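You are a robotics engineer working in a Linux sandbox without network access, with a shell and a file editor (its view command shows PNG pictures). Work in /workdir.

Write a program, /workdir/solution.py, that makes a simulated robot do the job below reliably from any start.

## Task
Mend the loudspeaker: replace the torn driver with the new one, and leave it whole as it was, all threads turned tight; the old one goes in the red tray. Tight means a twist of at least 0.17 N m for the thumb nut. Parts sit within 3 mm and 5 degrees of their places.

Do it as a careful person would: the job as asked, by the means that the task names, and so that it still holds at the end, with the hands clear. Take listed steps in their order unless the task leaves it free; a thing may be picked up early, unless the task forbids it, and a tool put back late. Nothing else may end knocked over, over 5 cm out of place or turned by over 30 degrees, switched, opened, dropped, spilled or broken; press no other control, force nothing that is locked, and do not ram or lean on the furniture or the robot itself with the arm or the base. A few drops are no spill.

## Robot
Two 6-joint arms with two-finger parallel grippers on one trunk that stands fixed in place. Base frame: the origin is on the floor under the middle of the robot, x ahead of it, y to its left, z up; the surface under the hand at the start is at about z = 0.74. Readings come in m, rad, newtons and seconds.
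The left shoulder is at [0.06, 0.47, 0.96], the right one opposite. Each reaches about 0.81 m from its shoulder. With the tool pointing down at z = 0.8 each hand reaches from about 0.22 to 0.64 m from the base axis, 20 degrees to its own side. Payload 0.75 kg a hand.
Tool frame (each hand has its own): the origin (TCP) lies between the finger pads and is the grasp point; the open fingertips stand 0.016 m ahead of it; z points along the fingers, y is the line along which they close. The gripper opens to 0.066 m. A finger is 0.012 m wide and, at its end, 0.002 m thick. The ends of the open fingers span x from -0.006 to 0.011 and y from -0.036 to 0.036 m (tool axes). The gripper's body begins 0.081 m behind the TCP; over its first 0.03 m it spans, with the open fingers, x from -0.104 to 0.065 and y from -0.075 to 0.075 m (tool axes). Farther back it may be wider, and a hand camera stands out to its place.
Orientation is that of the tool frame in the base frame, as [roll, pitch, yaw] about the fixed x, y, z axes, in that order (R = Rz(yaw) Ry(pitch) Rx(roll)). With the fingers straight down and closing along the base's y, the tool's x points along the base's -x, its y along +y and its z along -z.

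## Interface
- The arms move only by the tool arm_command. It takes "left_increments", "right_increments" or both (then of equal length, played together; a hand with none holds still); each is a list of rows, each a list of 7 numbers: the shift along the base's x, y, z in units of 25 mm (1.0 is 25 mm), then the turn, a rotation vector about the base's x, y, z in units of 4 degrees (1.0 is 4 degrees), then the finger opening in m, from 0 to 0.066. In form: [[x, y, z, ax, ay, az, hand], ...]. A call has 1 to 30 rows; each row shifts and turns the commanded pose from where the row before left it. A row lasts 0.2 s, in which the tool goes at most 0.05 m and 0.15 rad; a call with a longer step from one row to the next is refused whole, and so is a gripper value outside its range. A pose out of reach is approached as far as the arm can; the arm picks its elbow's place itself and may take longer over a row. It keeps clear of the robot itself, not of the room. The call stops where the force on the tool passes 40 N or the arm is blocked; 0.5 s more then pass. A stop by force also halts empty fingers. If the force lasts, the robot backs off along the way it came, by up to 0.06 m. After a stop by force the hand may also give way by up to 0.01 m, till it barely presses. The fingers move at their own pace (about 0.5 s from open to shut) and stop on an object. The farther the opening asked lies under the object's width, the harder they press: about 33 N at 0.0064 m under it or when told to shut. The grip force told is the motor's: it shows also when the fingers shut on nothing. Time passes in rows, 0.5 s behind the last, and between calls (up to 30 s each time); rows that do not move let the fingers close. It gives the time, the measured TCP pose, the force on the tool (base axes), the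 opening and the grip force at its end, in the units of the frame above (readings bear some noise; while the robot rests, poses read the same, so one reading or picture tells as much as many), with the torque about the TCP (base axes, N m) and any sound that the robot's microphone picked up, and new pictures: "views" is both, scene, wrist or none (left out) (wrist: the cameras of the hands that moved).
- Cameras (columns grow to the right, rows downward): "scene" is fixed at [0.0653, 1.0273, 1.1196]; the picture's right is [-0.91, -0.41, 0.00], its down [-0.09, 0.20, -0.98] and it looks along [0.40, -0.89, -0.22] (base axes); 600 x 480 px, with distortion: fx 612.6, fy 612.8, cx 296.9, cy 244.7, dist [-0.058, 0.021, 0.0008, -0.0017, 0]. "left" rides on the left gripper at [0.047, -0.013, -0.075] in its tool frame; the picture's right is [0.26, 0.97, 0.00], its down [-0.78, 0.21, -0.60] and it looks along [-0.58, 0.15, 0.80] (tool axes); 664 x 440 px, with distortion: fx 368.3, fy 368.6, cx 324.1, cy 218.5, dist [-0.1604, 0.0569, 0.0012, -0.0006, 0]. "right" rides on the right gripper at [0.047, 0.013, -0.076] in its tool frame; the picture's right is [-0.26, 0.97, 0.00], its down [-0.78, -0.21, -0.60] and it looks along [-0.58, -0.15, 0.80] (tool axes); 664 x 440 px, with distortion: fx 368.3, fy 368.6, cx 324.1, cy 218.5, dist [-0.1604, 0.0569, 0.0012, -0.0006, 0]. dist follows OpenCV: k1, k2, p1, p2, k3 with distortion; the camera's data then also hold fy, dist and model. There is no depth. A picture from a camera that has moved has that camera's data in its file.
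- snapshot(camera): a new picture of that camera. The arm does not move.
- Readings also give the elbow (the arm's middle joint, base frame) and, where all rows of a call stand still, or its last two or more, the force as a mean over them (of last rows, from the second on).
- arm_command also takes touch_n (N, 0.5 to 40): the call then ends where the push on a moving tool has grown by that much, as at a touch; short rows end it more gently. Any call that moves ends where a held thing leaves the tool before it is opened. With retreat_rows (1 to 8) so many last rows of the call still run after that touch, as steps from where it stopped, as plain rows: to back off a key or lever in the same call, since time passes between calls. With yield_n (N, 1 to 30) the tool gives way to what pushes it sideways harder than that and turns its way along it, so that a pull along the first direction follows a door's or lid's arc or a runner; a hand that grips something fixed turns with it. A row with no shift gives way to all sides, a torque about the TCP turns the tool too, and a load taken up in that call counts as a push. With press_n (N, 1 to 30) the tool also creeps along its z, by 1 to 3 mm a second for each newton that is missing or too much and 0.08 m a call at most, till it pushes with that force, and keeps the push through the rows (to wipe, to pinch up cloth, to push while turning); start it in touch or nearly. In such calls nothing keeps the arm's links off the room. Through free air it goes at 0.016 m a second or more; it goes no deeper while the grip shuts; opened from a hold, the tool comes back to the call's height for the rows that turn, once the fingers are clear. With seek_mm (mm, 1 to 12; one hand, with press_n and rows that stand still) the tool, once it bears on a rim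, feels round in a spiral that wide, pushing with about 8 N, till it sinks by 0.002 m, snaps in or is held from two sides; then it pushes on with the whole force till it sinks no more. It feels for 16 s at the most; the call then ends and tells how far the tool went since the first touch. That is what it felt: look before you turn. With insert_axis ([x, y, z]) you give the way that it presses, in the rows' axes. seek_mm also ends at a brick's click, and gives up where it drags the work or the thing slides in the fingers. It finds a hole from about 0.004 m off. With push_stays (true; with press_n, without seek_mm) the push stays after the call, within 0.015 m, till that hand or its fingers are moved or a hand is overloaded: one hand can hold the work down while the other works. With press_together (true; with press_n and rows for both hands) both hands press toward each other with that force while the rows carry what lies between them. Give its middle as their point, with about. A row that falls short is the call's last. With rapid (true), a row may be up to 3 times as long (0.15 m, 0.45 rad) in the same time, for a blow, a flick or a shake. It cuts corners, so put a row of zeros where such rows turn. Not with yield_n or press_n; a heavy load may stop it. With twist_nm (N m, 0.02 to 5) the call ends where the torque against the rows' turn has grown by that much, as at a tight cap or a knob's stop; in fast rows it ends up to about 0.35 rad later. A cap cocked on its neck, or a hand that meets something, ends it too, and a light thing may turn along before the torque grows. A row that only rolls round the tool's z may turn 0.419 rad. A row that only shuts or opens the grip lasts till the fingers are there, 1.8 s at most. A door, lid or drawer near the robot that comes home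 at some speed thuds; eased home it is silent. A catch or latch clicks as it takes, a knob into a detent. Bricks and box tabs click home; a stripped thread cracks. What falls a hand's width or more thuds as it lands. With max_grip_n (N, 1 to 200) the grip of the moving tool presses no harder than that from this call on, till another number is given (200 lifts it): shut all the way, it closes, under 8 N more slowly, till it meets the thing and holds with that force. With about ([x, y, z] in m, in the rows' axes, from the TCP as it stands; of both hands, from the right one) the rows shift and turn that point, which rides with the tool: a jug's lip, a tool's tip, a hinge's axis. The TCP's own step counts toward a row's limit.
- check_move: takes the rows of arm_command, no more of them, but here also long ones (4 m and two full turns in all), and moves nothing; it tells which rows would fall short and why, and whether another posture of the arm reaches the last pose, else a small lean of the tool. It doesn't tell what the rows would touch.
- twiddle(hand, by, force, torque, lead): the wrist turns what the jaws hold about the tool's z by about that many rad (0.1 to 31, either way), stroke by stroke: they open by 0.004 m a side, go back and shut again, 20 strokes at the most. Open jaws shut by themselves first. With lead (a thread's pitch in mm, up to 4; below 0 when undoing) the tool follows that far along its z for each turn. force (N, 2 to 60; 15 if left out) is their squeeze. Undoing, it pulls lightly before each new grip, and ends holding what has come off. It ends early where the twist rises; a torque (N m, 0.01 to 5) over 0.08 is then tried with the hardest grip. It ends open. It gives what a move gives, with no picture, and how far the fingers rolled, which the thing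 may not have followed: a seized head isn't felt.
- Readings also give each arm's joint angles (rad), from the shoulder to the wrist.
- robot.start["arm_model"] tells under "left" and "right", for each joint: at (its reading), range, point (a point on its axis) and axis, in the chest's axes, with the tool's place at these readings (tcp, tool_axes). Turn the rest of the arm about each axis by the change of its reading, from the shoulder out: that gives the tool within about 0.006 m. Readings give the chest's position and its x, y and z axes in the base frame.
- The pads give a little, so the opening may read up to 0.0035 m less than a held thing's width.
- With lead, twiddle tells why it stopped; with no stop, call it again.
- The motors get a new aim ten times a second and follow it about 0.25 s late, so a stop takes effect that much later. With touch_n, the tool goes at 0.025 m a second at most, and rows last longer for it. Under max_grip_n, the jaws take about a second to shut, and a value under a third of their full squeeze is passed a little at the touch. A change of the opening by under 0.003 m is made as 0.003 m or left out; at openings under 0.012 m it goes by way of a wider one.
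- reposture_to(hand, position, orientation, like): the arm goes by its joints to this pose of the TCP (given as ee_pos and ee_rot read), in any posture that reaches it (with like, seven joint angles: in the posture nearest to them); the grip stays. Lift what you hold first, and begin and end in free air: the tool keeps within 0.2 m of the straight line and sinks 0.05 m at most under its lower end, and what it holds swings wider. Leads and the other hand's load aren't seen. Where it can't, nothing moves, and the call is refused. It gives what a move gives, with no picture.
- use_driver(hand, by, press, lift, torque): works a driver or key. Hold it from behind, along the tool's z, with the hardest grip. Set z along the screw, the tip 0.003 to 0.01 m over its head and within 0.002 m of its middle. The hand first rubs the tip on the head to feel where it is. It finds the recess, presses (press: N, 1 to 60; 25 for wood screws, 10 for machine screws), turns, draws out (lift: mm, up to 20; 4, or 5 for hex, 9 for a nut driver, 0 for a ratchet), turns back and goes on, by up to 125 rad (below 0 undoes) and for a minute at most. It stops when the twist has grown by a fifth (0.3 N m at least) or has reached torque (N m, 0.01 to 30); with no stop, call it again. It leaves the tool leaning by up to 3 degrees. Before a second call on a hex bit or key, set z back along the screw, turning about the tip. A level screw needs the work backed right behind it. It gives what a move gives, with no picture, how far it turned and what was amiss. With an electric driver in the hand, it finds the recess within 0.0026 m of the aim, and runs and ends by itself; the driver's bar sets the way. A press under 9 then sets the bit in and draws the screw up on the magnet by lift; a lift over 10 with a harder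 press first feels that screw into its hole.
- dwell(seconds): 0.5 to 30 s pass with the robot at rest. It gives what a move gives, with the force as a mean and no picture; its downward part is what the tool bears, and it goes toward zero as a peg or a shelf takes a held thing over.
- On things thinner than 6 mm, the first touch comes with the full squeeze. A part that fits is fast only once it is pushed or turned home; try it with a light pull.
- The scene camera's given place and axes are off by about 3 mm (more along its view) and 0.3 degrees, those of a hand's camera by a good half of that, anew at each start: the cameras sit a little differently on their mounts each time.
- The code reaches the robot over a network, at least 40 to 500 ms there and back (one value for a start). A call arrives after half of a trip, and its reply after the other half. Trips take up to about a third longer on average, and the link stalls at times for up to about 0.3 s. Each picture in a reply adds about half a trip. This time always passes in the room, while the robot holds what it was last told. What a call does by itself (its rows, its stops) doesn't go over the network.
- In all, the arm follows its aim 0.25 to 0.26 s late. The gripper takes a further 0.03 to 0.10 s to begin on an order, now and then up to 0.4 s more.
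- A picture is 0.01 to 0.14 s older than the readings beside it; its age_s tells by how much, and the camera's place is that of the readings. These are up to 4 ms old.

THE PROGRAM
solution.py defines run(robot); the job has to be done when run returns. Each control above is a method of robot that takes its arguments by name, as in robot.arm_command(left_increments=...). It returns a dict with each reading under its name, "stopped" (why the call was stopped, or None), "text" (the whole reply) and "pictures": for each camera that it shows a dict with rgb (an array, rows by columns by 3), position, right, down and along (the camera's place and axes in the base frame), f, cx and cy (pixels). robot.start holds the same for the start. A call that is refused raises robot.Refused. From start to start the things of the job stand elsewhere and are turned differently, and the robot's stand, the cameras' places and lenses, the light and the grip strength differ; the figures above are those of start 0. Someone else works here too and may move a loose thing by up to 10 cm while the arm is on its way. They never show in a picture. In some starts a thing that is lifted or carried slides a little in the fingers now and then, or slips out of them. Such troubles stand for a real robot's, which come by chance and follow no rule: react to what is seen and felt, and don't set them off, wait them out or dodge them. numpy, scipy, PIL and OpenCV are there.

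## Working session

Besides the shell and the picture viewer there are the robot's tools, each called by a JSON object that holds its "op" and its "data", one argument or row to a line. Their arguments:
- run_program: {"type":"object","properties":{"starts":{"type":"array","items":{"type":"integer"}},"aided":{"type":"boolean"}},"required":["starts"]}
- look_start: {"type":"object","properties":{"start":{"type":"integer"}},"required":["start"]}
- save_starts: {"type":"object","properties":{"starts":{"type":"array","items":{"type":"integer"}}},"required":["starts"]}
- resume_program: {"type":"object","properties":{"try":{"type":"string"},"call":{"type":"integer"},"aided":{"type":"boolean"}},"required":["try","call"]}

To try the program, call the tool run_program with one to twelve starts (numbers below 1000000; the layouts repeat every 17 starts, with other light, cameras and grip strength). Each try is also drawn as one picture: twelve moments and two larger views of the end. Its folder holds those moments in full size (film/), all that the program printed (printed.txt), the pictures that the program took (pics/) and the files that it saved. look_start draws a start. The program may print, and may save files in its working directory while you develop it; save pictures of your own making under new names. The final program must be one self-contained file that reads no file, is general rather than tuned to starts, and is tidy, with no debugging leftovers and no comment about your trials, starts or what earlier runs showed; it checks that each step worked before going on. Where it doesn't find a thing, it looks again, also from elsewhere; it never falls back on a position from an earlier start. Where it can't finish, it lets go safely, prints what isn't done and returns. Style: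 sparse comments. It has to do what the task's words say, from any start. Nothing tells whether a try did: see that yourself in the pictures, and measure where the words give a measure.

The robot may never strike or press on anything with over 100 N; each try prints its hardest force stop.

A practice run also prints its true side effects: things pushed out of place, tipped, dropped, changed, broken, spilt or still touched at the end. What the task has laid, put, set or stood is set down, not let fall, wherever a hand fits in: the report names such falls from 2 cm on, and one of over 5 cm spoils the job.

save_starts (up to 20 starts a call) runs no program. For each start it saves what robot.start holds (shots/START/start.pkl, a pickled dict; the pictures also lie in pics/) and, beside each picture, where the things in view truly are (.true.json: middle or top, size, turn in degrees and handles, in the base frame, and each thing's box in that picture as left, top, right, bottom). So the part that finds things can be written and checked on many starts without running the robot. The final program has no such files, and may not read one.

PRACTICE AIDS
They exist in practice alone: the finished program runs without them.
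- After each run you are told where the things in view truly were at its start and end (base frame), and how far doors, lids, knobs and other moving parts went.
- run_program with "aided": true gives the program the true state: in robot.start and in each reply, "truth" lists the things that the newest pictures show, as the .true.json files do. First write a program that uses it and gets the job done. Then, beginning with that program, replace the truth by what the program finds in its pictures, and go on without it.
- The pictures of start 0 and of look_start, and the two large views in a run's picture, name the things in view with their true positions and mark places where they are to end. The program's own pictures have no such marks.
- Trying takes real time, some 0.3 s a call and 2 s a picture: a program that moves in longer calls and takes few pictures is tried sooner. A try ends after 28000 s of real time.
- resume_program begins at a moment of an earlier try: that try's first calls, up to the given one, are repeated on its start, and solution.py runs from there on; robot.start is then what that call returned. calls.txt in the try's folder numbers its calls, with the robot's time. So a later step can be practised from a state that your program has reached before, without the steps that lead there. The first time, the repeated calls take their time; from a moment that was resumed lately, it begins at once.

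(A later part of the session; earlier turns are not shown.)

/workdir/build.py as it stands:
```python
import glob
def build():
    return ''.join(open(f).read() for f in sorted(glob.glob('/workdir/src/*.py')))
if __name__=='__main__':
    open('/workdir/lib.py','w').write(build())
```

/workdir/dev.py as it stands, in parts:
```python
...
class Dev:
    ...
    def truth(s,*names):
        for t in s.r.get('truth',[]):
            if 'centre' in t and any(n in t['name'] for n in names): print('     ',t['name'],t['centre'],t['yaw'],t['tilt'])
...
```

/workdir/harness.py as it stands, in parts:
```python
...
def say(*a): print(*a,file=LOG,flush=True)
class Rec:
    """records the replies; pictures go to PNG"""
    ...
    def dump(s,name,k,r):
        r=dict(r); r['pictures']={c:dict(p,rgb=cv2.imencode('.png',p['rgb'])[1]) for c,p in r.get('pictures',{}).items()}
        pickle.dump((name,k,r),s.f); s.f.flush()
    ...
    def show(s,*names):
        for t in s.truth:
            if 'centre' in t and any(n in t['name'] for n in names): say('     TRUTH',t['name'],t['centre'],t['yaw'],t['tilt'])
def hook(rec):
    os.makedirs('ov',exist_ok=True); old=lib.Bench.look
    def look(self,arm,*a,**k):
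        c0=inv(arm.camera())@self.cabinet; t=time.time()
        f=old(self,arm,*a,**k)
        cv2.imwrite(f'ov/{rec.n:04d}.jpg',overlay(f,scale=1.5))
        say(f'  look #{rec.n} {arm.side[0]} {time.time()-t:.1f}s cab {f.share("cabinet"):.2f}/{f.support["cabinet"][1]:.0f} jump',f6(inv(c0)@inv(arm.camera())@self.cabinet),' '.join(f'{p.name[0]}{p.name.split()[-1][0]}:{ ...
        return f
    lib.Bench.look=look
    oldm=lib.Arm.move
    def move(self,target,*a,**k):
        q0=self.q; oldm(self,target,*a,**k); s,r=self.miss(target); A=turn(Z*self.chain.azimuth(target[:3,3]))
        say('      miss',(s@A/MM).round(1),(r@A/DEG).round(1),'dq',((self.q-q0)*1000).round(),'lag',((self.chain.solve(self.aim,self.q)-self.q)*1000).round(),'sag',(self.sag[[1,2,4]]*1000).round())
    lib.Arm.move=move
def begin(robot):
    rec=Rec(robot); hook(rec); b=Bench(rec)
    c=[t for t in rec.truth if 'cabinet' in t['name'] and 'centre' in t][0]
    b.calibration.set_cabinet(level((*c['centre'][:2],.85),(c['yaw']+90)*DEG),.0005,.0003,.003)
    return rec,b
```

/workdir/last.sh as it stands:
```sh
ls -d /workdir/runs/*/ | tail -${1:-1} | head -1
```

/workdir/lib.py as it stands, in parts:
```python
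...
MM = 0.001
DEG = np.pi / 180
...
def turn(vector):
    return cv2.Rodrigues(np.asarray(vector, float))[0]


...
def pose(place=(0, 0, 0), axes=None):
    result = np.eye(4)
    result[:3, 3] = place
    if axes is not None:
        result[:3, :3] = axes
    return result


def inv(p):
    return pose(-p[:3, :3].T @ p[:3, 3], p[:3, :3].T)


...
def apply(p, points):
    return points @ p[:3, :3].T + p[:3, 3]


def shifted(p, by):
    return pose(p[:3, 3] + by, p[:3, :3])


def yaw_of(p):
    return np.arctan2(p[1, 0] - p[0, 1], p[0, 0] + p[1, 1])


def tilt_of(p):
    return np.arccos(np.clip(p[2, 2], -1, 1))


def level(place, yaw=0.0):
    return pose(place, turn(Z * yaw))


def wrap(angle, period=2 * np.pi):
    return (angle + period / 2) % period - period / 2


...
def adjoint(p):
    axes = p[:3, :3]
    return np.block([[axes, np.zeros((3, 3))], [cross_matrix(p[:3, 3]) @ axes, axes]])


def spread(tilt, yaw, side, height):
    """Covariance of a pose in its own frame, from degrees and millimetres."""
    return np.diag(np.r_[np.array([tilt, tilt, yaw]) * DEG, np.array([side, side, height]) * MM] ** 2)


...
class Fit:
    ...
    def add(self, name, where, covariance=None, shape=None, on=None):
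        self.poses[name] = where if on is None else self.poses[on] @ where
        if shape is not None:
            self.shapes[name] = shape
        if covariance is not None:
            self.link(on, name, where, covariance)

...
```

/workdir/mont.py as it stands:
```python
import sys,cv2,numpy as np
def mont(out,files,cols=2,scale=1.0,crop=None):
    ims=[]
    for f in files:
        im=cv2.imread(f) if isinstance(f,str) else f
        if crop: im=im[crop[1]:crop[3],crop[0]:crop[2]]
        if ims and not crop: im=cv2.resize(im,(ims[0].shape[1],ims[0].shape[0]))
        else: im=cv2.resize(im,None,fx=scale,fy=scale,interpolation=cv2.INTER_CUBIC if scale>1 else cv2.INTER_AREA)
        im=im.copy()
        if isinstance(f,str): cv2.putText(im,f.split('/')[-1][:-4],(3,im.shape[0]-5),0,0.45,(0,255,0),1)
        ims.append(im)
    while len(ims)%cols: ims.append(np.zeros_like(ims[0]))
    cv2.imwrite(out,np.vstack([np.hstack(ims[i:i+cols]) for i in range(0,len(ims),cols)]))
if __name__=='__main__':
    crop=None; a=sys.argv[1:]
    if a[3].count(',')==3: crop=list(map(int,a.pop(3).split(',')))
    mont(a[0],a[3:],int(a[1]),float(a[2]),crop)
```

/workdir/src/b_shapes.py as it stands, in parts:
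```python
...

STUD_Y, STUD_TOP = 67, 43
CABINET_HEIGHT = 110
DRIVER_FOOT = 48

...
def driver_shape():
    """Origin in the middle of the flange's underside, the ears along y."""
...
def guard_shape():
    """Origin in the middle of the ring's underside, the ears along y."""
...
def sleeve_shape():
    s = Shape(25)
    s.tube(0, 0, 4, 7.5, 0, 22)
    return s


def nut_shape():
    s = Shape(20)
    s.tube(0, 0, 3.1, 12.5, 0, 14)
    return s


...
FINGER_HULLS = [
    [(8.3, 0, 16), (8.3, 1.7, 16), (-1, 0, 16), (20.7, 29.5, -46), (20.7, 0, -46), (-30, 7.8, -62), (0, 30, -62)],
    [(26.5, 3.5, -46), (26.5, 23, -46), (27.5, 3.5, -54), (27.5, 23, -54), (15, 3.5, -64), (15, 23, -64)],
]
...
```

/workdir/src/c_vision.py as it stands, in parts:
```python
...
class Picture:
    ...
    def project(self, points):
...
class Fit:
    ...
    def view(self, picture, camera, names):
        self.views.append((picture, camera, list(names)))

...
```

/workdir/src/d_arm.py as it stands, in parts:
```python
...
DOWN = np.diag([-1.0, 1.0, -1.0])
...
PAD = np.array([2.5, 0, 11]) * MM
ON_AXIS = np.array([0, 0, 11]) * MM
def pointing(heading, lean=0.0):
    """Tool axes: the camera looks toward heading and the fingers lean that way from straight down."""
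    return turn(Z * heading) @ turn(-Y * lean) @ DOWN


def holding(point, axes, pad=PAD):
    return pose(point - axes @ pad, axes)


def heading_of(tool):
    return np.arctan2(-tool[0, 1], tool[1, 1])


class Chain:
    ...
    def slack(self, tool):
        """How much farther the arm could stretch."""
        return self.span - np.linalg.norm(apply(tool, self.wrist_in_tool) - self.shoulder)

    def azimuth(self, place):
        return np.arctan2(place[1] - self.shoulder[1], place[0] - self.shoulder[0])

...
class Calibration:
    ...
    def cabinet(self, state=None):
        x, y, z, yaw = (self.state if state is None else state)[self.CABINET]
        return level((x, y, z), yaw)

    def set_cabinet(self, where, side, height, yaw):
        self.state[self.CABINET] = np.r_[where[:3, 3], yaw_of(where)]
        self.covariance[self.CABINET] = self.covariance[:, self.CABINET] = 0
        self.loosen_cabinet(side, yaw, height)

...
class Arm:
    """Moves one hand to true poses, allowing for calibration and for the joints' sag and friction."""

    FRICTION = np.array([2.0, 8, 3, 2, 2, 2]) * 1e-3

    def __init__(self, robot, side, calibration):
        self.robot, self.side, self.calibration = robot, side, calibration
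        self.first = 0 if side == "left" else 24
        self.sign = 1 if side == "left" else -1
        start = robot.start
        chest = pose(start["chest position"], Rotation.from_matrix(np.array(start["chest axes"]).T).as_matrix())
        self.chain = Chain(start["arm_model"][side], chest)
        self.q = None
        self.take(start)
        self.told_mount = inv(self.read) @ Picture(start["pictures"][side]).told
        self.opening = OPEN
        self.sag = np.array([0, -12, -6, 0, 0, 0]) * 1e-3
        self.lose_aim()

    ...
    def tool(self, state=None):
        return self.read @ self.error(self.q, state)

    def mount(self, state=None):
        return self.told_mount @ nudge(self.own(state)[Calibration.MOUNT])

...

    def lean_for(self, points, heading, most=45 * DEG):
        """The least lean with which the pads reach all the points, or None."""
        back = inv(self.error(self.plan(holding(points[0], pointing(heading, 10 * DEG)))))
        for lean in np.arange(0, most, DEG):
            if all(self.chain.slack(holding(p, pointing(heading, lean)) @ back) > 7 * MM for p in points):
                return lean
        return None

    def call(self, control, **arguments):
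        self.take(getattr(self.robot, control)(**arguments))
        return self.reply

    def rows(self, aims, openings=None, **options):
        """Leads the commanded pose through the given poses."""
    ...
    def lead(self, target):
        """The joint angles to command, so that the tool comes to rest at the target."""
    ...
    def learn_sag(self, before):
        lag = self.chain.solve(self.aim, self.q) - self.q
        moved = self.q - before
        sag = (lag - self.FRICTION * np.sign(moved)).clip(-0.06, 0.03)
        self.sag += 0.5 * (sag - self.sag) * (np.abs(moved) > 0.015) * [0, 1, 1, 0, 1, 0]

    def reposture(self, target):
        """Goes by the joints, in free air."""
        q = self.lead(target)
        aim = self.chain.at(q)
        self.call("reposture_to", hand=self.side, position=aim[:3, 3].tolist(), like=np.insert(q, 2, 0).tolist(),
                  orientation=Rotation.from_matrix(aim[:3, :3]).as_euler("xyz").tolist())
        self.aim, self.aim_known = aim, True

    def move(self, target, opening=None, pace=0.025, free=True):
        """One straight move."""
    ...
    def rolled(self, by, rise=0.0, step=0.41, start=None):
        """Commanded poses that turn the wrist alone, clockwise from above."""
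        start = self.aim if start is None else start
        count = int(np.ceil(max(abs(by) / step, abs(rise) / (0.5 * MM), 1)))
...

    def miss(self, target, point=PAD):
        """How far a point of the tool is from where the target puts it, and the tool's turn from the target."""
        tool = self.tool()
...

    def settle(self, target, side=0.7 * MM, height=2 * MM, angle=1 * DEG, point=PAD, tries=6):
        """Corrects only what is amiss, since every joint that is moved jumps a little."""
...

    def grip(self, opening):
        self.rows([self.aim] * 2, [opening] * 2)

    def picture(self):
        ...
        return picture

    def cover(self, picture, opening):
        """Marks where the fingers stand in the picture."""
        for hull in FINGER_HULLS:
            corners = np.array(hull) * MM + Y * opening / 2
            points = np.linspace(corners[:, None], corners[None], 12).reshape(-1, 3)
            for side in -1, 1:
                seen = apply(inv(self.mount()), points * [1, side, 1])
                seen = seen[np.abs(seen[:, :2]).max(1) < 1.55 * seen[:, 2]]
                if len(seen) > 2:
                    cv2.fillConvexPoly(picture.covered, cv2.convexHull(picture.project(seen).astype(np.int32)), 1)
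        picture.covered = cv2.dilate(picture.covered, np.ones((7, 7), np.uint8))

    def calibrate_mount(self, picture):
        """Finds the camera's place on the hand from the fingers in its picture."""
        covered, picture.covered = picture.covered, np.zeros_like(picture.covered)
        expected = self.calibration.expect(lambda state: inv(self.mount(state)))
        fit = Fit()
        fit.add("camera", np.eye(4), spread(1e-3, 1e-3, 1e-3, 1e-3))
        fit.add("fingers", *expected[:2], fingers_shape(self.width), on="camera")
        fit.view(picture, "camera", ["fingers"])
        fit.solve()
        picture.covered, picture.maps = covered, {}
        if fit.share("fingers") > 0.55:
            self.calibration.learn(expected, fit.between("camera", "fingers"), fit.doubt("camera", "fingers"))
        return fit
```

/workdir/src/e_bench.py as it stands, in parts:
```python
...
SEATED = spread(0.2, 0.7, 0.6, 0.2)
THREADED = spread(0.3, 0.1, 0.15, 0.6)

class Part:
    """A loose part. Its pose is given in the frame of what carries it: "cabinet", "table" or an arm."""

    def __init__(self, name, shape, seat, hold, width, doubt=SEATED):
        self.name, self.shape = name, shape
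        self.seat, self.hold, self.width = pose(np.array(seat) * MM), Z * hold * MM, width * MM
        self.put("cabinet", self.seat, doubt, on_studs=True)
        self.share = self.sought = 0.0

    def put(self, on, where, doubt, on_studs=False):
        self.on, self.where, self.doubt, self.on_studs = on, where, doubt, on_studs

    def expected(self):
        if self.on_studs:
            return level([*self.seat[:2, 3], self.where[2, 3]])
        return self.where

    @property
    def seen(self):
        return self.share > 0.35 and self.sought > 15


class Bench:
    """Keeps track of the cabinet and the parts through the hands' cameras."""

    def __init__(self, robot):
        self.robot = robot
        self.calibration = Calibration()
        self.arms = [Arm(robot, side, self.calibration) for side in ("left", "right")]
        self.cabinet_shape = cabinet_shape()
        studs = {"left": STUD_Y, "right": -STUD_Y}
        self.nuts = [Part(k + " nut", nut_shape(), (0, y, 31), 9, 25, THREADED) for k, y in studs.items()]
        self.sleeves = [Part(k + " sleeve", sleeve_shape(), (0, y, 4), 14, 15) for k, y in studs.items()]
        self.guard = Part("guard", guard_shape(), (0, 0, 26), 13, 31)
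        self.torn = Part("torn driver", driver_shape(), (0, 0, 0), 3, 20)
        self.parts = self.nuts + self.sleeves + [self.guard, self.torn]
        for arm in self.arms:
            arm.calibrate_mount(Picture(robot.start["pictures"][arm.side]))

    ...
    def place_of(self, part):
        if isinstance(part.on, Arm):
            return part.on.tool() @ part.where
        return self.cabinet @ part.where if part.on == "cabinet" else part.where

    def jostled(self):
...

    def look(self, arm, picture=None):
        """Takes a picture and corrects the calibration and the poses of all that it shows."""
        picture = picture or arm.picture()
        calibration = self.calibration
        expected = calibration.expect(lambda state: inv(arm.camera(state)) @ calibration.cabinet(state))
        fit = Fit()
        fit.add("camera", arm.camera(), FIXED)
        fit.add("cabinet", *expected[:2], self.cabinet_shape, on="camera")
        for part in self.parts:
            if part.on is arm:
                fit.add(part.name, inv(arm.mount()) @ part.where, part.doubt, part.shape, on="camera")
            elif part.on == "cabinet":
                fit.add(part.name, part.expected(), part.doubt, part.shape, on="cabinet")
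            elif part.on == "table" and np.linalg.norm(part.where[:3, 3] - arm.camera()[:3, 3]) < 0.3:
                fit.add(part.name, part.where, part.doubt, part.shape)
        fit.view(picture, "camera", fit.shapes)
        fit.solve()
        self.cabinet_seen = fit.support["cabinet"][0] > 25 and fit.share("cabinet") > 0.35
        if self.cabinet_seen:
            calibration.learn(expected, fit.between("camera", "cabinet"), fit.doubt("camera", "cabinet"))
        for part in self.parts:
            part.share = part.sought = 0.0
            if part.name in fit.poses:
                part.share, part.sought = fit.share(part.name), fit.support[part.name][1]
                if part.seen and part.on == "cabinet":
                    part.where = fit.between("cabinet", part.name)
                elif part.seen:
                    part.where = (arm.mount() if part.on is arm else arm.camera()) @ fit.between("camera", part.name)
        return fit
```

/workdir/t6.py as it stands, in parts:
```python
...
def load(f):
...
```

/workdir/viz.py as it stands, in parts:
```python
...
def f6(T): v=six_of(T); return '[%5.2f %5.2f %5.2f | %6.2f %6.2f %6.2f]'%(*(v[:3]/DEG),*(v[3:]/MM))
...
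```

View /workdir/v/a.png

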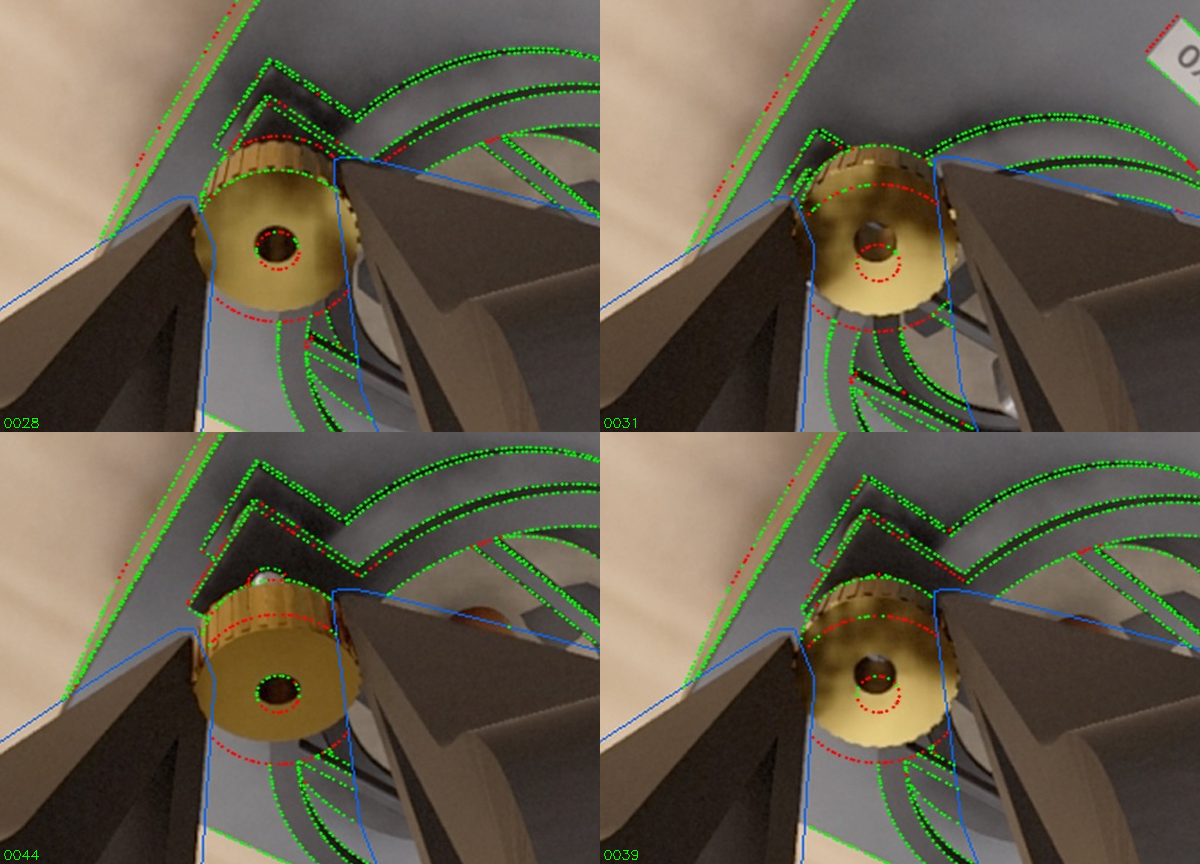

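```bash
cd /workdir && python3 - <<'EOF'
s=open('src/b_shapes.py').read()
s=s.replace('''

STUD_Y, STUD_TOP = 67, 43''','''
    def gap(self, points):
        """About how far the nearest of the points is from the solids."""
        x, y, z = points[np.linalg.norm(points[:, :2], axis=1) < self.size + 0.02].T
        least = 0.02
        for base, z0, z1, hole in self.solids:
            if len(base) == 3:
                away = np.hypot(x - base[0], y - base[1]) - base[2]
            else:
                away = np.max([base[0] - x, x - base[1], base[2] - y, y - base[3]], axis=0)
            if hole is not None:
                away = np.maximum(away, hole[2] - np.hypot(x - hole[0], y - hole[1]))
            least = np.max([away, z0 - z, z - z1], axis=0).min(initial=least)
        return least


STUD_Y, STUD_TOP = 67, 43''')
s+='''

def finger_points(opening):
    """For each convex piece of the fingers, points that fill it."""
    pieces = []
    for hull in FINGER_HULLS:
        corners = np.array(hull) * MM + Y * opening / 2
        points = np.unique(np.linspace(corners[:, None], corners[None], 14).reshape(-1, 3).round(5), axis=0)
        pieces += [points, points * [1, -1, 1]]
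    return pieces


def hand_points(opening):
    body = np.mgrid[-104:66:6.5, -75:76:6, -111:-80:30].reshape(3, -1).T
    camera = np.mgrid[30:66:5, -35:36:5, -68:-67].reshape(3, -1).T
    return np.vstack(finger_points(opening) + [body * MM, camera * MM])
'''
open('src/b_shapes.py','w').write(s)

s=open('src/d_arm.py').read()
s=s.replace("FRICTION = np.array([2.0, 8, 3, 2, 2, 2])","FRICTION = np.array([2.0, 14, 8, 2, 4, 2])").replace("self.sag = np.array([0, -12, -6, 0, 0, 0])","self.sag = np.array([0, -19, -10, 0, 0, 0])")
s=s.replace("self.sag += 0.5 * (sag","self.sag += 0.35 * (sag")
a=s.index('    def lean_for(self'); b=s.index('    def call(self')
s=s[:a]+'''    def reaches(self, target):
        return self.chain.slack(target) > 7 * MM

'''+s[b:]
a=s.index('        for hull in FINGER_HULLS:'); b=s.index('        picture.covered = cv2.dilate')
s=s[:a]+'''        for points in finger_points(opening):
            seen = apply(inv(self.mount()), points)
            seen = seen[np.abs(seen[:, :2]).max(1) < 1.55 * seen[:, 2]]
            if len(seen) > 2:
                cv2.fillConvexPoly(picture.covered, cv2.convexHull(picture.project(seen).astype(np.int32)), 1)
'''+s[b:]
s=s.replace('''    def grip(self, opening):''','''    def sink(self, target, point=PAD, short=1 * MM, steer=0.6):
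        """Goes down in steps, steering the point to the target, till it is that close above it or held up."""
        gaps = [-self.miss(target, point)[0][2]]
        if gaps[0] > 12 * MM:
            self.move(shifted(target, Z * 9 * MM), pace=0.012)
        elif gaps[0] > short:
            self.rows([shifted(self.chain.at(self.lead(shifted(target, Z * (gaps[0] - 0.01)))), Z * 0.008)])
        while not self.stopped and len(gaps) < 14:
            shift = self.miss(target, point)[0]
            gaps.append(-shift[2])
            if gaps[-1] < short:
                return True
            if len(gaps) > 3 and gaps[-4] - gaps[-1] < 1.5 * MM:
                break
            down = np.clip(gaps[-1] - short, 2 * MM, 4 * MM)
            self.rows([shifted(self.aim, steer * shift * [1, 1, 0] - Z * down)])
        return False

    def grip(self, opening):''')
open('src/d_arm.py','w').write(s)

s=open('src/e_bench.py').read()
a=s.index('class Part:'); b=s.index('class Bench:')
s=s[:a]+'''RESTING = spread(0.4, 2, 1.5, 0.4)
ON_TABLE = spread(0.8, 3, 3, 2)
GRIPPED = np.diag(np.r_[np.array([1.2, 5, 1.5]) * DEG, np.array([1.5, 0.5, 1.5]) * MM] ** 2)


class Part:
    """A loose part. Its pose is given in the frame of what carries it: "studs", "baffle", "table" or an arm."""

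    def __init__(self, name, shape, seat, hold, width, foot=0, holes=(0,), headings=None):
        self.name, self.shape = name, shape
        self.seat, self.hold, self.width = pose(np.array(seat) * MM), Z * hold * MM, width * MM
        self.foot, self.holes = foot * MM, np.outer(holes, Y) * MM
        self.round, self.headings = headings is None, np.array(headings or [0]) * DEG
        self.on, self.where = "studs", self.seat
        self.share = self.sought = 0.0

    @property
    def seen(self):
        return self.share > 0.4 and self.sought > 15


'''+s[b:]
a=s.index('        self.nuts = ['); b=s.index('        for arm in self.arms:')
s=s[:a]+'''        self.nuts = [Part(k + " nut", nut_shape(), (0, y, 31), 8, 25) for k, y in studs.items()]
        self.sleeves = [Part(k + " sleeve", sleeve_shape(), (0, y, 4), 12, 15) for k, y in studs.items()]
        ears = STUD_Y, -STUD_Y
        self.guard = Part("guard", guard_shape(), (0, 0, 26), 13, 31, 0, ears, [0])
        self.torn, self.new = (Part(k + " driver", driver_shape(), (0, 0, 0), 3, 20, DRIVER_FOOT, ears, headings)
                               for k, headings in (("torn", [0, 20, 30, 40, 50]), ("new", [10, 20, 30, 40])))
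        self.parts = self.nuts + self.sleeves + [self.guard, self.torn]
'''+s[b:]
s=s.replace('''return self.cabinet @ part.where if part.on == "cabinet" else part.where''','''return part.where if part.on == "table" else self.cabinet @ part.where''')
a=s.index('        for part in self.parts:\n            if part.on is arm'); b=s.index('        fit.view(picture')
s=s[:a]+'''        for part in self.parts:
            place, yaw = part.where[:3, 3], yaw_of(part.where)
            if part.on is arm:
                moved = adjoint(inv(part.where) @ pose(PAD))
                fit.add(part.name, inv(arm.mount()) @ part.where, moved @ GRIPPED @ moved.T, part.shape, on="camera")
            elif part.on == "studs":
                fit.add(part.name, level([*part.seat[:2, 3], place[2]], yaw), THREADED if part in self.nuts else SEATED,
                        part.shape, on="cabinet")
            elif part.on == "baffle":
                fit.add(part.name, level([*place[:2], part.foot], yaw), RESTING, part.shape, on="cabinet")
            elif part.on == "table" and np.linalg.norm(place - arm.camera()[:3, 3]) < 0.33:
                fit.add(part.name, level(place, yaw), ON_TABLE, part.shape)
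'''+s[b:]
s=s.replace('''                if part.seen and part.on == "cabinet":''','''                if part.seen and part.on in ("studs", "baffle"):''').replace("0.6)\n\n\nRESTING","0.6)\nRESTING")
open('src/e_bench.py','w').write(s)
EOF
cat > src/f_job.py <<'EOF'


# ---------------------------------------------------------------- the job

THREAD, PITCH = 6.3 * MM, 1 * MM
TIGHT = 0.26
CLEAR = (STUD_TOP + 14) * MM
SPOTS = np.array([(-45, 68), (-70, 28), (38, 70), (69, 38)]) * MM


class Trouble(Exception):
    pass


class Job(Bench):

    def __init__(self, robot):
        super().__init__(robot)
        self.working = None

    def nearer_arm(self, part):
        place = (self.cabinet @ part.seat)[:3, 3]
        return self.arms[0] if place[1] > 0.005 else self.arms[1]

    def rest(self, arm):
        arm.reposture(pose((0.27, 0.40 * arm.sign, 1.02), pointing(-0.3 * arm.sign)))

    def use(self, arm):
        """Gets the other hand out of the way."""
        if self.working is not arm:
            self.rest(self.arms[self.arms[0] is arm])
        self.working = arm

    def travel(self, arm, target, opening=None):
        if not arm.aim_known:
            arm.reposture(shifted(arm.tool(), Z * 0.002))
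        arm.move(target, opening, pace=0.035)
        if arm.stopped:
            raise Trouble(f"the {arm.side} hand was stopped: {arm.stopped}")

    # ------------------------------------------------------------ choosing a grasp

    def route(self, part, where, on):
        """The poses by which a part leaves that place."""
        top = self.cabinet[2, 3] + CLEAR
        above = shifted(where, Z * (top - where[2, 3]))
        if part.foot and on == "studs":
            return [above, shifted(above, self.cabinet[:3, :3] @ [-0.035, 0, part.foot])]
        return [shifted(above, Z * part.foot)]

    def clearance(self, part, tool, opening):
        points = apply(tool, hand_points(opening))
        things = [(self.cabinet_shape, self.cabinet)]
        things += [(p.shape, self.place_of(p)) for p in self.parts if p is not part and not isinstance(p.on, Arm)]
        return min(shape.gap(apply(inv(where), points)) for shape, where in things)

    def best_end(self, arm, part, grasp, where, on, yaws):
        """The cost and the pose of the best of the ways in which a part may be turned at one end of a carry."""
        options = []
        for yaw in yaws:
            turned = where @ level((0, 0, 0), yaw)
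            if all(arm.reaches(p @ grasp) for p in self.route(part, turned, on)):
                off = abs(wrap(heading_of(turned @ grasp) - arm.chain.azimuth(where[:3, 3])))
                options.append((3 * off ** 2, turned))
        best = np.inf, None
        for cost, turned in sorted(options, key=lambda option: option[0]):
            if cost < best[0]:
                gap = self.clearance(part, turned @ grasp, part.width + 0.012)
                cost += 8 * max(6 - gap / MM, 0) if gap > 0 else np.inf
                best = min(best, (cost, turned), key=lambda option: option[0])
        return best

    def choose_grasp(self, arm, part, goal, on):
        """The tool's pose on the part, and the part's poses before and after."""
        place = self.place_of(part)
        source = level(place[:3, 3], yaw_of(place))
        any_way, two_ways = np.arange(0, 360, 15) * DEG, [0, np.pi]
        best = np.inf, None
        for lean in range(0, 48, 2):
            for heading in part.headings * -arm.sign if lean < best[0] else []:
                grasp = holding(part.hold, pointing(heading, lean * DEG))
                first = self.best_end(arm, part, grasp, source, part.on, any_way if part.round else two_ways)
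                if lean + first[0] < best[0]:
                    last = self.best_end(arm, part, grasp, goal, on,
                                         two_ways if on == "studs" and not part.round else any_way)
                    cost = lean + first[0] + last[0] + (10 * abs(heading) if on == "studs" else 0)
                    best = min(best, (cost, (grasp, first[1], last[1])), key=lambda option: option[0])
        if best[1] is None:
            raise Trouble(f"the {part.name} is out of the {arm.side} hand's reach")
        return best[1]

    # ------------------------------------------------------------ picking and placing

    def upright(self, part, yaw):
        """Where the part stands, counted as turned by about that yaw."""
        place = self.place_of(part)
        return level(place[:3, 3], yaw if part.round else yaw + wrap(yaw_of(place) - yaw, np.pi))

    def pick(self, arm, part, grasp, yaw):
        on = part.on
        route = self.route(part, self.upright(part, yaw), on)
        self.travel(arm, route[0] @ grasp, part.width + 0.016)
        self.look(arm)
        if route[0][2, 3] - self.place_of(part)[2, 3] > 0.06:
            self.travel(arm, shifted(self.upright(part, yaw) @ grasp, Z * 0.035))
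            self.look(arm)
        if not part.seen:
            raise Trouble(f"the {part.name} is not where it was")
        target = self.upright(part, yaw) @ grasp
        arm.settle(shifted(target, Z * (arm.tool()[2, 3] - target[2, 3])), side=1.5 * MM, height=1, tries=3)
        arm.opening = part.width + 0.012
        arm.sink(target, short=1.5 * MM)
        arm.settle(target, side=1.3 * MM, height=3 * MM, angle=1.5 * DEG, tries=4)
        arm.grip(0.0)
        if abs(arm.width - part.width) > 4 * MM:
            raise Trouble(f"the fingers missed the {part.name}")
        source = self.upright(part, yaw)
        part.on, part.where = arm, inv(arm.tool()) @ source
        part.where[1, 3] -= apply(part.where, part.hold)[1]
        for number, where in enumerate(self.route(part, source, on)):
            arm.move(where @ grasp, pace=0.025 if number or on == "table" else 0.01)
            if number == 0:
                self.jostled()
                self.look(arm)
                self.check_held(arm, part)

    def check_held(self, arm, part):
        if abs(arm.width - part.width) > 4 * MM or not part.seen:
            raise Trouble(f"the {part.name} has left the fingers")

    def bring(self, arm, part, goal, on):
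        for where in self.route(part, goal, on)[::-1]:
            self.travel(arm, self.tool_for(part, where))
        self.look(arm)
        self.check_held(arm, part)

    def tool_for(self, part, where):
        """The tool's pose that puts the held part there. The turn of a round part about its axis doesn't count."""
        target = where @ inv(part.where)
        if part.round:
            target = where @ level((0, 0, 0), yaw_of(where) - heading_of(target)) @ inv(part.where)
        return target

    def let_go(self, arm, part, on):
        place = self.place_of(part)
        eased = shifted(arm.aim, Z * 0.003)
        arm.rows([eased] * 3, [0.0] + [part.width + 0.012] * 2)
        part.on, part.where = on, place if on == "table" else inv(self.cabinet) @ place
        self.jostled()

    def withdraw(self, arm, part):
        height = self.cabinet[2, 3] + CLEAR - self.place_of(part)[2, 3]
        if height > 0.07:
            arm.move(shifted(arm.tool(), Z * 0.04), pace=0.015)
            self.look(arm)
            arm.move(shifted(arm.tool(), Z * (height - 0.04)))
        else:
            arm.move(shifted(arm.tool(), Z * height), pace=0.012)
            self.look(arm)
        if not part.seen:
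            raise Trouble(f"the {part.name} did not stay where it was put")

    def set_down(self, arm, part, goal, on):
        """The goal is a function, as the cabinet's pose is corrected on the way."""
        self.bring(arm, part, goal(), on)
        if on == "table":
            self.travel(arm, shifted(self.tool_for(part, goal()), Z * 0.02))
        arm.sink(self.tool_for(part, goal()), part.where[:3, 3], short=0.6 * MM if on == "baffle" else -3 * MM)
        self.let_go(arm, part, on)
        self.withdraw(arm, part)

    def height_of(self, part):
        """How high the highest of the part's holes is above the baffle."""
        return apply(inv(self.cabinet) @ self.place_of(part), part.holes)[:, 2].max()

    def slip_on(self, arm, part, yaw, end):
        """Puts a held part over the studs and lowers it to that height."""
        def at(height):
            return self.tool_for(part, level(apply(self.cabinet, np.r_[part.seat[:2, 3], height]), yaw))

        self.bring(arm, part, level(apply(self.cabinet, part.seat[:3, 3]), yaw), "studs")
        for _ in range(6):
            point = part.where[:3, 3]
            arm.settle(at(CLEAR), side=1.5 * MM, height=4 * MM, angle=0.8 * DEG, point=point, tries=3)
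            self.look(arm)
            self.check_held(arm, part)
            point = part.where[:3, 3]
            arm.settle(at(CLEAR), side=0.8 * MM, height=4 * MM, angle=0.6 * DEG, point=point, tries=5)
            arm.sink(at(STUD_TOP * MM), point, short=2.5 * MM)
            arm.sink(at(STUD_TOP * MM - 4 * MM), point, short=0, steer=0.4)
            self.jostled()
            self.look(arm)
            if self.height_of(part) < (STUD_TOP - 2) * MM:
                break
            arm.move(at(CLEAR), pace=0.01)
            self.look(arm)
        else:
            raise Trouble(f"the {part.name} would not go over the studs")
        arm.sink(at(end), part.where[:3, 3], short=0.6 * MM, steer=0.4)

    def carry(self, arm, part, on, place):
        """Takes a part to a place, given in the cabinet's frame unless it is on the table."""
        self.use(arm)
        frame = (lambda: np.eye(4)) if on == "table" else (lambda: self.cabinet)
        grasp, source, goal = self.choose_grasp(arm, part, frame() @ place, on)
        self.pick(arm, part, grasp, yaw_of(source))
        if on == "studs":
            yaw = yaw_of(goal)
            self.slip_on(arm, part, yaw, place[2, 3])
            if part not in self.nuts:
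                self.let_go(arm, part, on)
                self.withdraw(arm, part)
        else:
            self.set_down(arm, part, lambda: level((frame() @ place)[:3, 3], yaw_of(goal)), on)

    # ------------------------------------------------------------ the nuts

    def on_nut(self, arm, nut, angle, above=0.0):
        """The tool's pose round the nut at an angle of the stroke, clockwise from the middle."""
        centre = self.place_of(nut)[:3, 3] + Z * 0.010
        heading = arm.chain.azimuth(centre)
        lean = next((a for a in np.arange(40) * DEG
                     if arm.reaches(holding(centre, pointing(heading, a), ON_AXIS))), None)
        if lean is None:
            raise Trouble(f"the {nut.name} is out of reach")
        target = holding(centre + Z * above, pointing(heading, lean) @ turn(Z * angle), ON_AXIS)
        return shifted(target, -turn(Z * heading) @ X * above * 0.4)

    def reach_nut(self, arm, nut):
        self.use(arm)
        self.travel(arm, self.on_nut(arm, nut, 0, 0.05), 0.04)
        self.look(arm)
        self.travel(arm, self.on_nut(arm, nut, 0, 0.018))
        self.look(arm)
        if not nut.seen:
            raise Trouble(f"the {nut.name} is not on its stud")
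        arm.move(self.on_nut(arm, nut, 0), pace=0.01)

    def centre_on(self, arm, nut):
        arm.settle(self.on_nut(arm, nut, arm.q[5]), side=1.5 * MM, height=2.7 * MM, angle=2 * DEG, point=ON_AXIS, tries=4)

    def stroke(self, arm, nut, way, squeeze=4 * MM):
        """Grips, turns, opens and turns back."""
        if abs(arm.q[5] + 2.85 * way) > 0.2:
            arm.rows(arm.rolled(-2.85 * way - arm.q[5]))
        self.centre_on(arm, nut)
        there = arm.rolled(5.7 * way)
        back = arm.rolled(-5.7 * way, start=there[-1])
        arm.rows([arm.aim] + there + there[-1:] + back,
                 [nut.width - squeeze] * (1 + len(there)) + [0.036] * (1 + len(back)))
        self.jostled()
        nut.where = shifted(nut.where, -Z * way * 0.87 * PITCH)
        nut.where[2, 3] = np.clip(nut.where[2, 3], nut.seat[2, 3], nut.seat[2, 3] + THREAD)

    def turns_from_seat(self, nut):
        return (nut.where[2, 3] - nut.seat[2, 3]) / PITCH

    def undo(self, arm, nut):
        self.reach_nut(arm, nut)
        for count in range(20):
            self.stroke(arm, nut, -1)
            if count % 2 == 0 or self.turns_from_seat(nut) > 5.5:
                self.look(arm)
            if self.turns_from_seat(nut) > THREAD / PITCH - 0.6:
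                self.stroke(arm, nut, -1)
                arm.rows(arm.rolled(-arm.q[5]))
                return
        raise Trouble(f"the {nut.name} would not come off")
EOF
python3 - <<'EOF'
h=open('/workdir/harness.py').read()
a=h.index('def begin(robot):')
h=h[:a]+'''def truth(rec,name): return [t for t in rec.truth if name in t['name'] and 'centre' in t][0]
def checkpoint(rec,b,name):
    for o in [b]+b.arms: o.robot=None
    pickle.dump((rec.n,b),open(f'ck_{name}.pkl','wb'))
    for o in [b]+b.arms: o.robot=rec
    say(f'=== CHECKPOINT {name} at call {rec.n}, wall {time.time()-rec.t0:.0f}',{k:round(v) for k,v in rec.wall.items()})
def resume(robot,path):
    rec=Rec(robot); hook(rec); rec.n,b=pickle.load(open('/workdir/runs/'+path,'rb'))
    for o in [b]+b.arms: o.robot=rec
    return rec,b
def begin(robot):
    rec=Rec(robot); hook(rec); b=Job(rec)
    c=truth(rec,'cabinet')
    b.calibration.set_cabinet(level((*c['centre'][:2],.85),(c['yaw']+90)*DEG),.0005,.0003,.003)
    return rec,b
'''
h=h.replace("    oldm=lib.Arm.move","""    oldg=lib.Job.choose_grasp
    def choose(self,arm,part,*a):
        t=time.time(); g,s,e=oldg(self,arm,part,*a)
        say(f'--- grasp {part.name} {arm.side} lean {tilt_of(g@pose(axes=DOWN))/DEG:.0f} rel {heading_of(g)/DEG:.0f} headings {heading_of(s@g)/DEG:.0f} {heading_of(e@g)/DEG:.0f} gaps',round(self.clearance(part,s@g,part.width+.012)/MM,1),round(self.clearance(part,e@g,part.width+.012)/MM,1),f'{time.time()-t:.1f}s')
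        return g,s,e
    lib.Job.choose_grasp=choose
    olds=lib.Arm.sink
    def sink(self,target,point=PAD,**k):
        say('    sink from',(self.miss(target,point)[0]/MM).round(1)); r=olds(self,target,point,**k); say('    sink',r,(self.miss(target,point)[0]/MM).round(1)); return r
    lib.Arm.sink=sink
    oldm=lib.Arm.move""")
h=h.replace("f6(p.where@pose(axes=DOWN)) for","f6(p.where@pose(axes=DOWN))+' in cab '+f6(inv(self.cabinet)@self.place_of(p)) for")
open('/workdir/harness.py','w').write(h)
EOF
python3 build.py; cat > solution.py <<'EOF'
import sys; sys.path.insert(0,'/workdir')
from harness import *
def run(robot):
    rec,b=begin(robot); L,R=b.arms; nut=b.nuts[1]
    b.undo(R,nut); rec.show('nut'); checkpoint(rec,b,'undone')
    b.carry(R,nut,'baffle',pose([*SPOTS[0]*[1,-1],0])); rec.show('nut','cab'); checkpoint(rec,b,'parked')
    b.carry(R,nut,'studs',shifted(nut.seat,Z*THREAD)); rec.show('nut','cab'); checkpoint(rec,b,'on')
EOF
```

```text
(no output)
```

{"op": "run_program", "data": {
  "starts": [0],
  "aided": true
}}

```text
start 0: the program crashed; ended at 99 s after 48 calls; force stops 0; side effects: none; picture: runs/013_start0/film.png
truly, at the start (base frame, m): new driver middle [0.364, -0.266, 0.774], turned -99.0 degrees; spacer sleeve middle [0.41, 0.067, 0.865], turned -90.0 degrees; spacer sleeve middle [0.41, -0.067, 0.865], turned -90.0 degrees; speaker guard middle [0.41, 0.0, 0.885], turned -90.0 degrees; thumb nut middle [0.41, 0.067, 0.888], turned -90.0 degrees; thumb nut middle [0.41, -0.067, 0.888], turned -90.0 degrees; torn driver middle [0.41, 0.0, 0.836], turned -90.0 degrees; red tray top [0.393, 0.32, 0.745], turned -109.0 degrees; loudspeaker cabinet middle [0.41, 0.0, 0.816], turned -90.0 degrees;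 red tray middle [0.393, 0.32, 0.754], turned -109.0 degrees; loudspeaker leaflet middle [0.637, 0.403, 0.873], turned -90.0 degrees
truly, at the end (base frame, m): new driver middle [0.364, -0.266, 0.774], turned -99.0 degrees; spacer sleeve middle [0.41, 0.067, 0.865], turned -90.0 degrees; spacer sleeve middle [0.41, -0.067, 0.865], turned -90.0 degrees; speaker guard middle [0.41, 0.0, 0.885], turned -90.0 degrees; thumb nut middle [0.41, 0.067, 0.888], turned -90.0 degrees; thumb nut middle [0.361, -0.072, 0.857], turned -91.0 degrees; torn driver middle [0.41, 0.0, 0.836], turned -90.0 degrees; red tray top [0.393, 0.32, 0.745], turned -109.0 degrees; loudspeaker cabinet middle [0.41, 0.0, 0.816], turned -90.0 degrees; red tray middle [0.393, 0.32, 0.754], turned -109.0 degrees; fittings tray middle [0.375, -0.1, 0.578], turned -90.0 degrees; loudspeaker leaflet middle [0.637, 0.403, 0.873], turned -90.0 degrees; valve tray middle [0.375, 0.195, 0.579], turned -90.0 degrees
Traceback (most recent call last):
  File "solution.py", line 7, in run
    b.carry(R,nut,'studs',shifted(nut.seat,Z*THREAD)); rec.show('nut','cab'); checkpoint(rec,b,'on')
    ~~~~~~~^^^^^^^^^^^^^^^^^^^^^^^^^^^^^^^^^^^^^^^^^^
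  File "/workdir/lib.py", line 1194, in carry
    self.pick(arm, part, grasp, yaw_of(source))
    ~~~~~~~~~^^^^^^^^^^^^^^^^^^^^^^^^^^^^^^^^^^
  File "/workdir/lib.py", line 1113, in pick
    self.check_held(arm, part)
    ~~~~~~~~~~~~~~~^^^^^^^^^^^
  File "/workdir/lib.py", line 1117, in check_held
    raise Trouble(f"the {part.name} has left the fingers")
lib.Trouble: the right nut has left the fingers
```

```bash
cd /workdir && sed -n '/CHECKPOINT undone/,$p' $(sh last.sh)log.txt | cut -c1-190 | sed 's/ T\[.*\] w/ w/'
```

```text
=== CHECKPOINT undone at call 22, wall 97 {'reposture_to': 3, 'arm_command': 84, 'snapshot': 8}
--- grasp right nut right lean 0 rel -0 headings 45 60 gaps 9.1 3.0 0.6s
  #23 t72 arm_ r n2 d[ 1.1  2.  12.3] r4  -> [412.3 -66.9 926.4] F[-2.9 -3.3 -0.8] w41.0 g0
      miss [-0.4  0.3  0.9] [-0.  -0.2 -0.1] dq [  0.  24. -97.  -1.  97.  63.] lag [  1.  -8. -13.  -2.   4.   5.] sag [-19.  -9.   3.]
  look #24 r 1.5s cab 0.77/291 jump [ 0.02 -0.05 -0.19 |  -0.07  -0.53  -0.06] rn:0.61/145 rs:0.36/10 gg:0.70/717 td:0.72/410
    sink from [ -0.9  -0.4 -18.4]
  #25 t74 arm_ r n2 d[-1.5 -1.  -3.1] r1  -> [411.4 -66.9 919.4] F[ 2.7  2.3 -0.6] w37.0 g0
      miss [-0.3 -0.3 -2.4] [ 0.  -0.2  0.3] dq [  2.   0.  23.  -2. -23.   9.] lag [  1. -30.  13.  -1. -15.  -1.] sag [-19.  -4.  -2.]
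  #26 t75 arm_ r n1 d[ 0.  -0.2 -4. ] r0  -> [410.8 -67.5 915.3] F[2.3 2.1 0.5] w37.0 g0
  #27 t76 arm_ r n1 d[ 0.4  0.1 -4. ] r0  -> [411.4 -67.1 912.3] F[2.9 2.7 1.8] w37.0 g0
  #28 t76 arm_ r n1 d[ 0.  -0.1 -2.8] r0  -> [411.  -67.5 908.8] F[ 2.7  2.6 -0.3] w37.0 g0
    sink True [ 0.4  0.2 -0.8]
  #29 t78 arm_ r n2 d[0. 0. 0.] r0  -> [411.1 -67.6 908.8] F[0.9 0.9 0. ] w23.8 g33
  #30 t79 arm_ r n4 d[ 1.   1.  27.8] r1  -> [410.8 -67.2 923.2] F[ 1.4  1.5 -1.7] w23.8 g33
      miss [ 0.4 -0.5  4. ] [-0.1 -0.2  0.1] dq [ -1.  -3. -43.   4.  51.  -4.] lag [ -2. -37. -18.   0.   8.  -3.] sag [-19.  -6.  -0.]
  look #31 r 1.9s cab 0.74/282 jump [ 0.01 -0.00  0.06 |   0.20  -0.35  -0.11] rn:0.65/111 rs:0.52/12 gg:0.67/605 td:0.70/337 
      held right nut [ 0.44 -2.92 -0.18 |  -1.21  -0.64  23.63] in cab [ 0.68 -2.69 45.23 |   2.09 -64.25  48.46]
  #32 t81 arm_ r n4 d[-50.   -4.5  -0.5] r16  -> [363.5 -69.2 928.3] F[ 2.8  4.4 -0.5] w23.8 g33
      miss [-0.1 -1.4  3.7] [-0.1 -0.4  0. ] dq [  67.  -92.  148.    1.   -2. -195.] lag [ -0. -41.   4.  -1.   2.  -4.] sag [-21.  -6.  -0.]
  look #33 r 1.2s cab 0.63/276 jump [ 0.18 -0.01  0.21 |  -0.23  -0.39   0.28] ln:0.81/5 rn:0.62/111 gg:0.76/390 td:0.76/127 
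      held right nut [ 0.80 -4.07 -0.07 |  -1.64  -0.90  24.20] in cab [ 0.04 -0.78 59.99 | -45.68 -66.23  52.58]
    sink from [  0.7  -1.8 -52.6]
  #34 t83 arm_ r n7 d[  2.   -0.9 -60.1] r2  -> [362.4 -70.3 883.7] F[-0.8  0.5  1.9] w23.8 g33
      miss [ 1.1 -1.9  1. ] [ 0.   0.2 -0.1] dq [  -1.   40.   83.    3. -112.   -4.] lag [-6. -3. -8.  3.  5. -7.] sag [-20.  -9.   3.]
  #35 t84 arm_ r n1 d[ 1.3 -0.2 -4. ] r0  -> [364. -71. 878.] F[ 0.2 -0.5  0.1] w23.8 g34
  #36 t85 arm_ r n1 d[ 0.4  0.3 -2. ] r0  -> [364.2 -71.2 876.4] F[-0.2 -0.8  1.4] w23.8 g33
  #37 t85 arm_ r n1 d[ 0.3  0.4 -2. ] r0  -> [364.7 -70.9 875.5] F[0.2 0.4 1.5] w23.8 g33
    sink True [-0.1  0.4  0.1]
  #38 t87 arm_ r n3 d[0. 0. 3.] r0  -> [364.8 -71.2 875.3] F[-1.2 -1.9 -0. ] w36.8 g0
  #39 t89 arm_ r n8 d[ 0.2  0.4 72. ] r2  -> [365.3 -71.2 933.1] F[ 0.2 -0.4 -1.9] w36.8 g0
      miss [-0.4  0.5 -0.6] [-0.1 -0.2  0.1] dq [  -1.  -44. -118.    1.  166.    1.] lag [ -2. -39.  -8.  -0.  -2.  -0.] sag [-22.  -6.  -0.]
  look #40 r 1.5s cab 0.63/238 jump [ 0.06 -0.04  0.08 |   0.00  -0.06   0.39] ln:0.65/62 rn:0.77/81 ls:0.44/17 gg:0.75/747 td:0.77/311
     TRUTH thumb nut [0.41, 0.067, 0.888] -90.0 0
     TRUTH thumb nut [0.364, -0.073, 0.857] -85.0 0
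     TRUTH loudspeaker cabinet [0.41, 0.0, 0.816] -90.0 0
=== CHECKPOINT parked at call 40, wall 125 {'reposture_to': 3, 'arm_command': 104, 'snapshot': 13}
--- grasp right nut right lean 0 rel -0 headings 46 45 gaps 2.9 8.8 0.6s
  #41 t92 arm_ r n4 d[-1.3 -2.  -9.4] r15  -> [365.3 -73.4 928.2] F[1.9 3.  0.4] w40.7 g0
      miss [ 1.   0.7 -0.8] [-0.1  0.1 -0.1] dq [  -0.  -66.  128.   -6. -140.  256.] lag [  2. -32.  -4.  -3.  -2.   7.] sag [-20.  -8.   1.]
  look #42 r 1.6s cab 0.62/386 jump [ 0.06 -0.00  0.06 |   0.36   0.44  -0.29] rn:0.68/118 rs:0.66/21 gg:0.74/676 td:0.79/255
    sink from [  0.1   1.3 -58.1]
  #43 t94 arm_ r n7 d[ -0.3   0.6 -63.1] r2  -> [364.9 -72.7 877.3] F[1.3 0.2 0.1] w36.8 g0
      miss [ 0.8 -0.1  1.8] [ 0.2 -0.   0.1] dq [   3.   52.   86.   -4. -135.    9.] lag [ 0. -6. -6.  0.  1.  1.] sag [-20. -10.   2.]
  #44 t95 arm_ r n1 d[ 0.3  0.3 -4. ] r0  -> [365.1 -72.2 874.8] F[0.5 1.  1.4] w36.8 g0
  #45 t95 arm_ r n1 d[ 0.2  0.  -3.2] r0  -> [364.8 -72.5 871.6] F[-0.2 -0.4  1.1] w36.8 g0
    sink True [ 0.7  0.3 -1.5]
  #46 t96 arm_ r n2 d[0. 0. 0.] r0  -> [364.7 -72.4 871.3] F[ 0.2 -0.1  2.9] w23.4 g34
  #47 t98 arm_ r n9 d[ 1.5  1.3 74.9] r2  -> [364.6 -72.4 915.2] F[ 0.8  1.6 -1.7] w0.0 g26 stopped in row 7 (right hand): the held thing left the tool; the commanded p
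      miss [ 0.6 -0.4 12. ] [ 0.1 -0.3  0.1] dq [ -0. -42. -79.  -0. 126.  -1.] lag [ -0. -20. -10.   0.   2.  -0.] sag [-20. -10.   2.]
  look #48 r 1.8s cab 0.63/451 jump [ 0.09 -0.07 -0.18 |  -0.28  -0.04   0.74] rn:0.09/44 gg:0.01/4 td:0.77/91 
      held right nut [-0.10 -0.02 -0.16 |   1.79   0.01  20.17] in cab [-0.21  0.35 45.52 | -46.47 -70.94  43.22]
```

```bash
cd /workdir && grep "#47" $(sh last.sh)log.txt; cat $(sh last.sh)calls.txt | tail -8; ls $(sh last.sh)pics | tail -8; python3 mont.py v/a.png 2 1.2 250,20,750,380 $(sh last.sh)ov/{0024,0031,0033,0040,0042,0048}.jpg
```

```text
  #47 t98 arm_ r n9 d[ 1.5  1.3 74.9] r2  -> [364.6 -72.4 915.2] F[ 0.8  1.6 -1.7] T[0.07, -0.08, -0.01] w0.0 g26 stopped in row 7 (right hand): the held thing left the tool; the commanded pose is now the measured one
41 91.5 s arm_command
42 91.6 s snapshot
43 93.8 s arm_command
44 94.6 s arm_command
45 95.4 s arm_command
46 96.5 s arm_command
47 98.4 s arm_command
48 98.5 s snapshot
045_right.json
045_right.png
053_right.json
053_right.png
056_right.json
056_right.png
063_right.json
063_right.png
```

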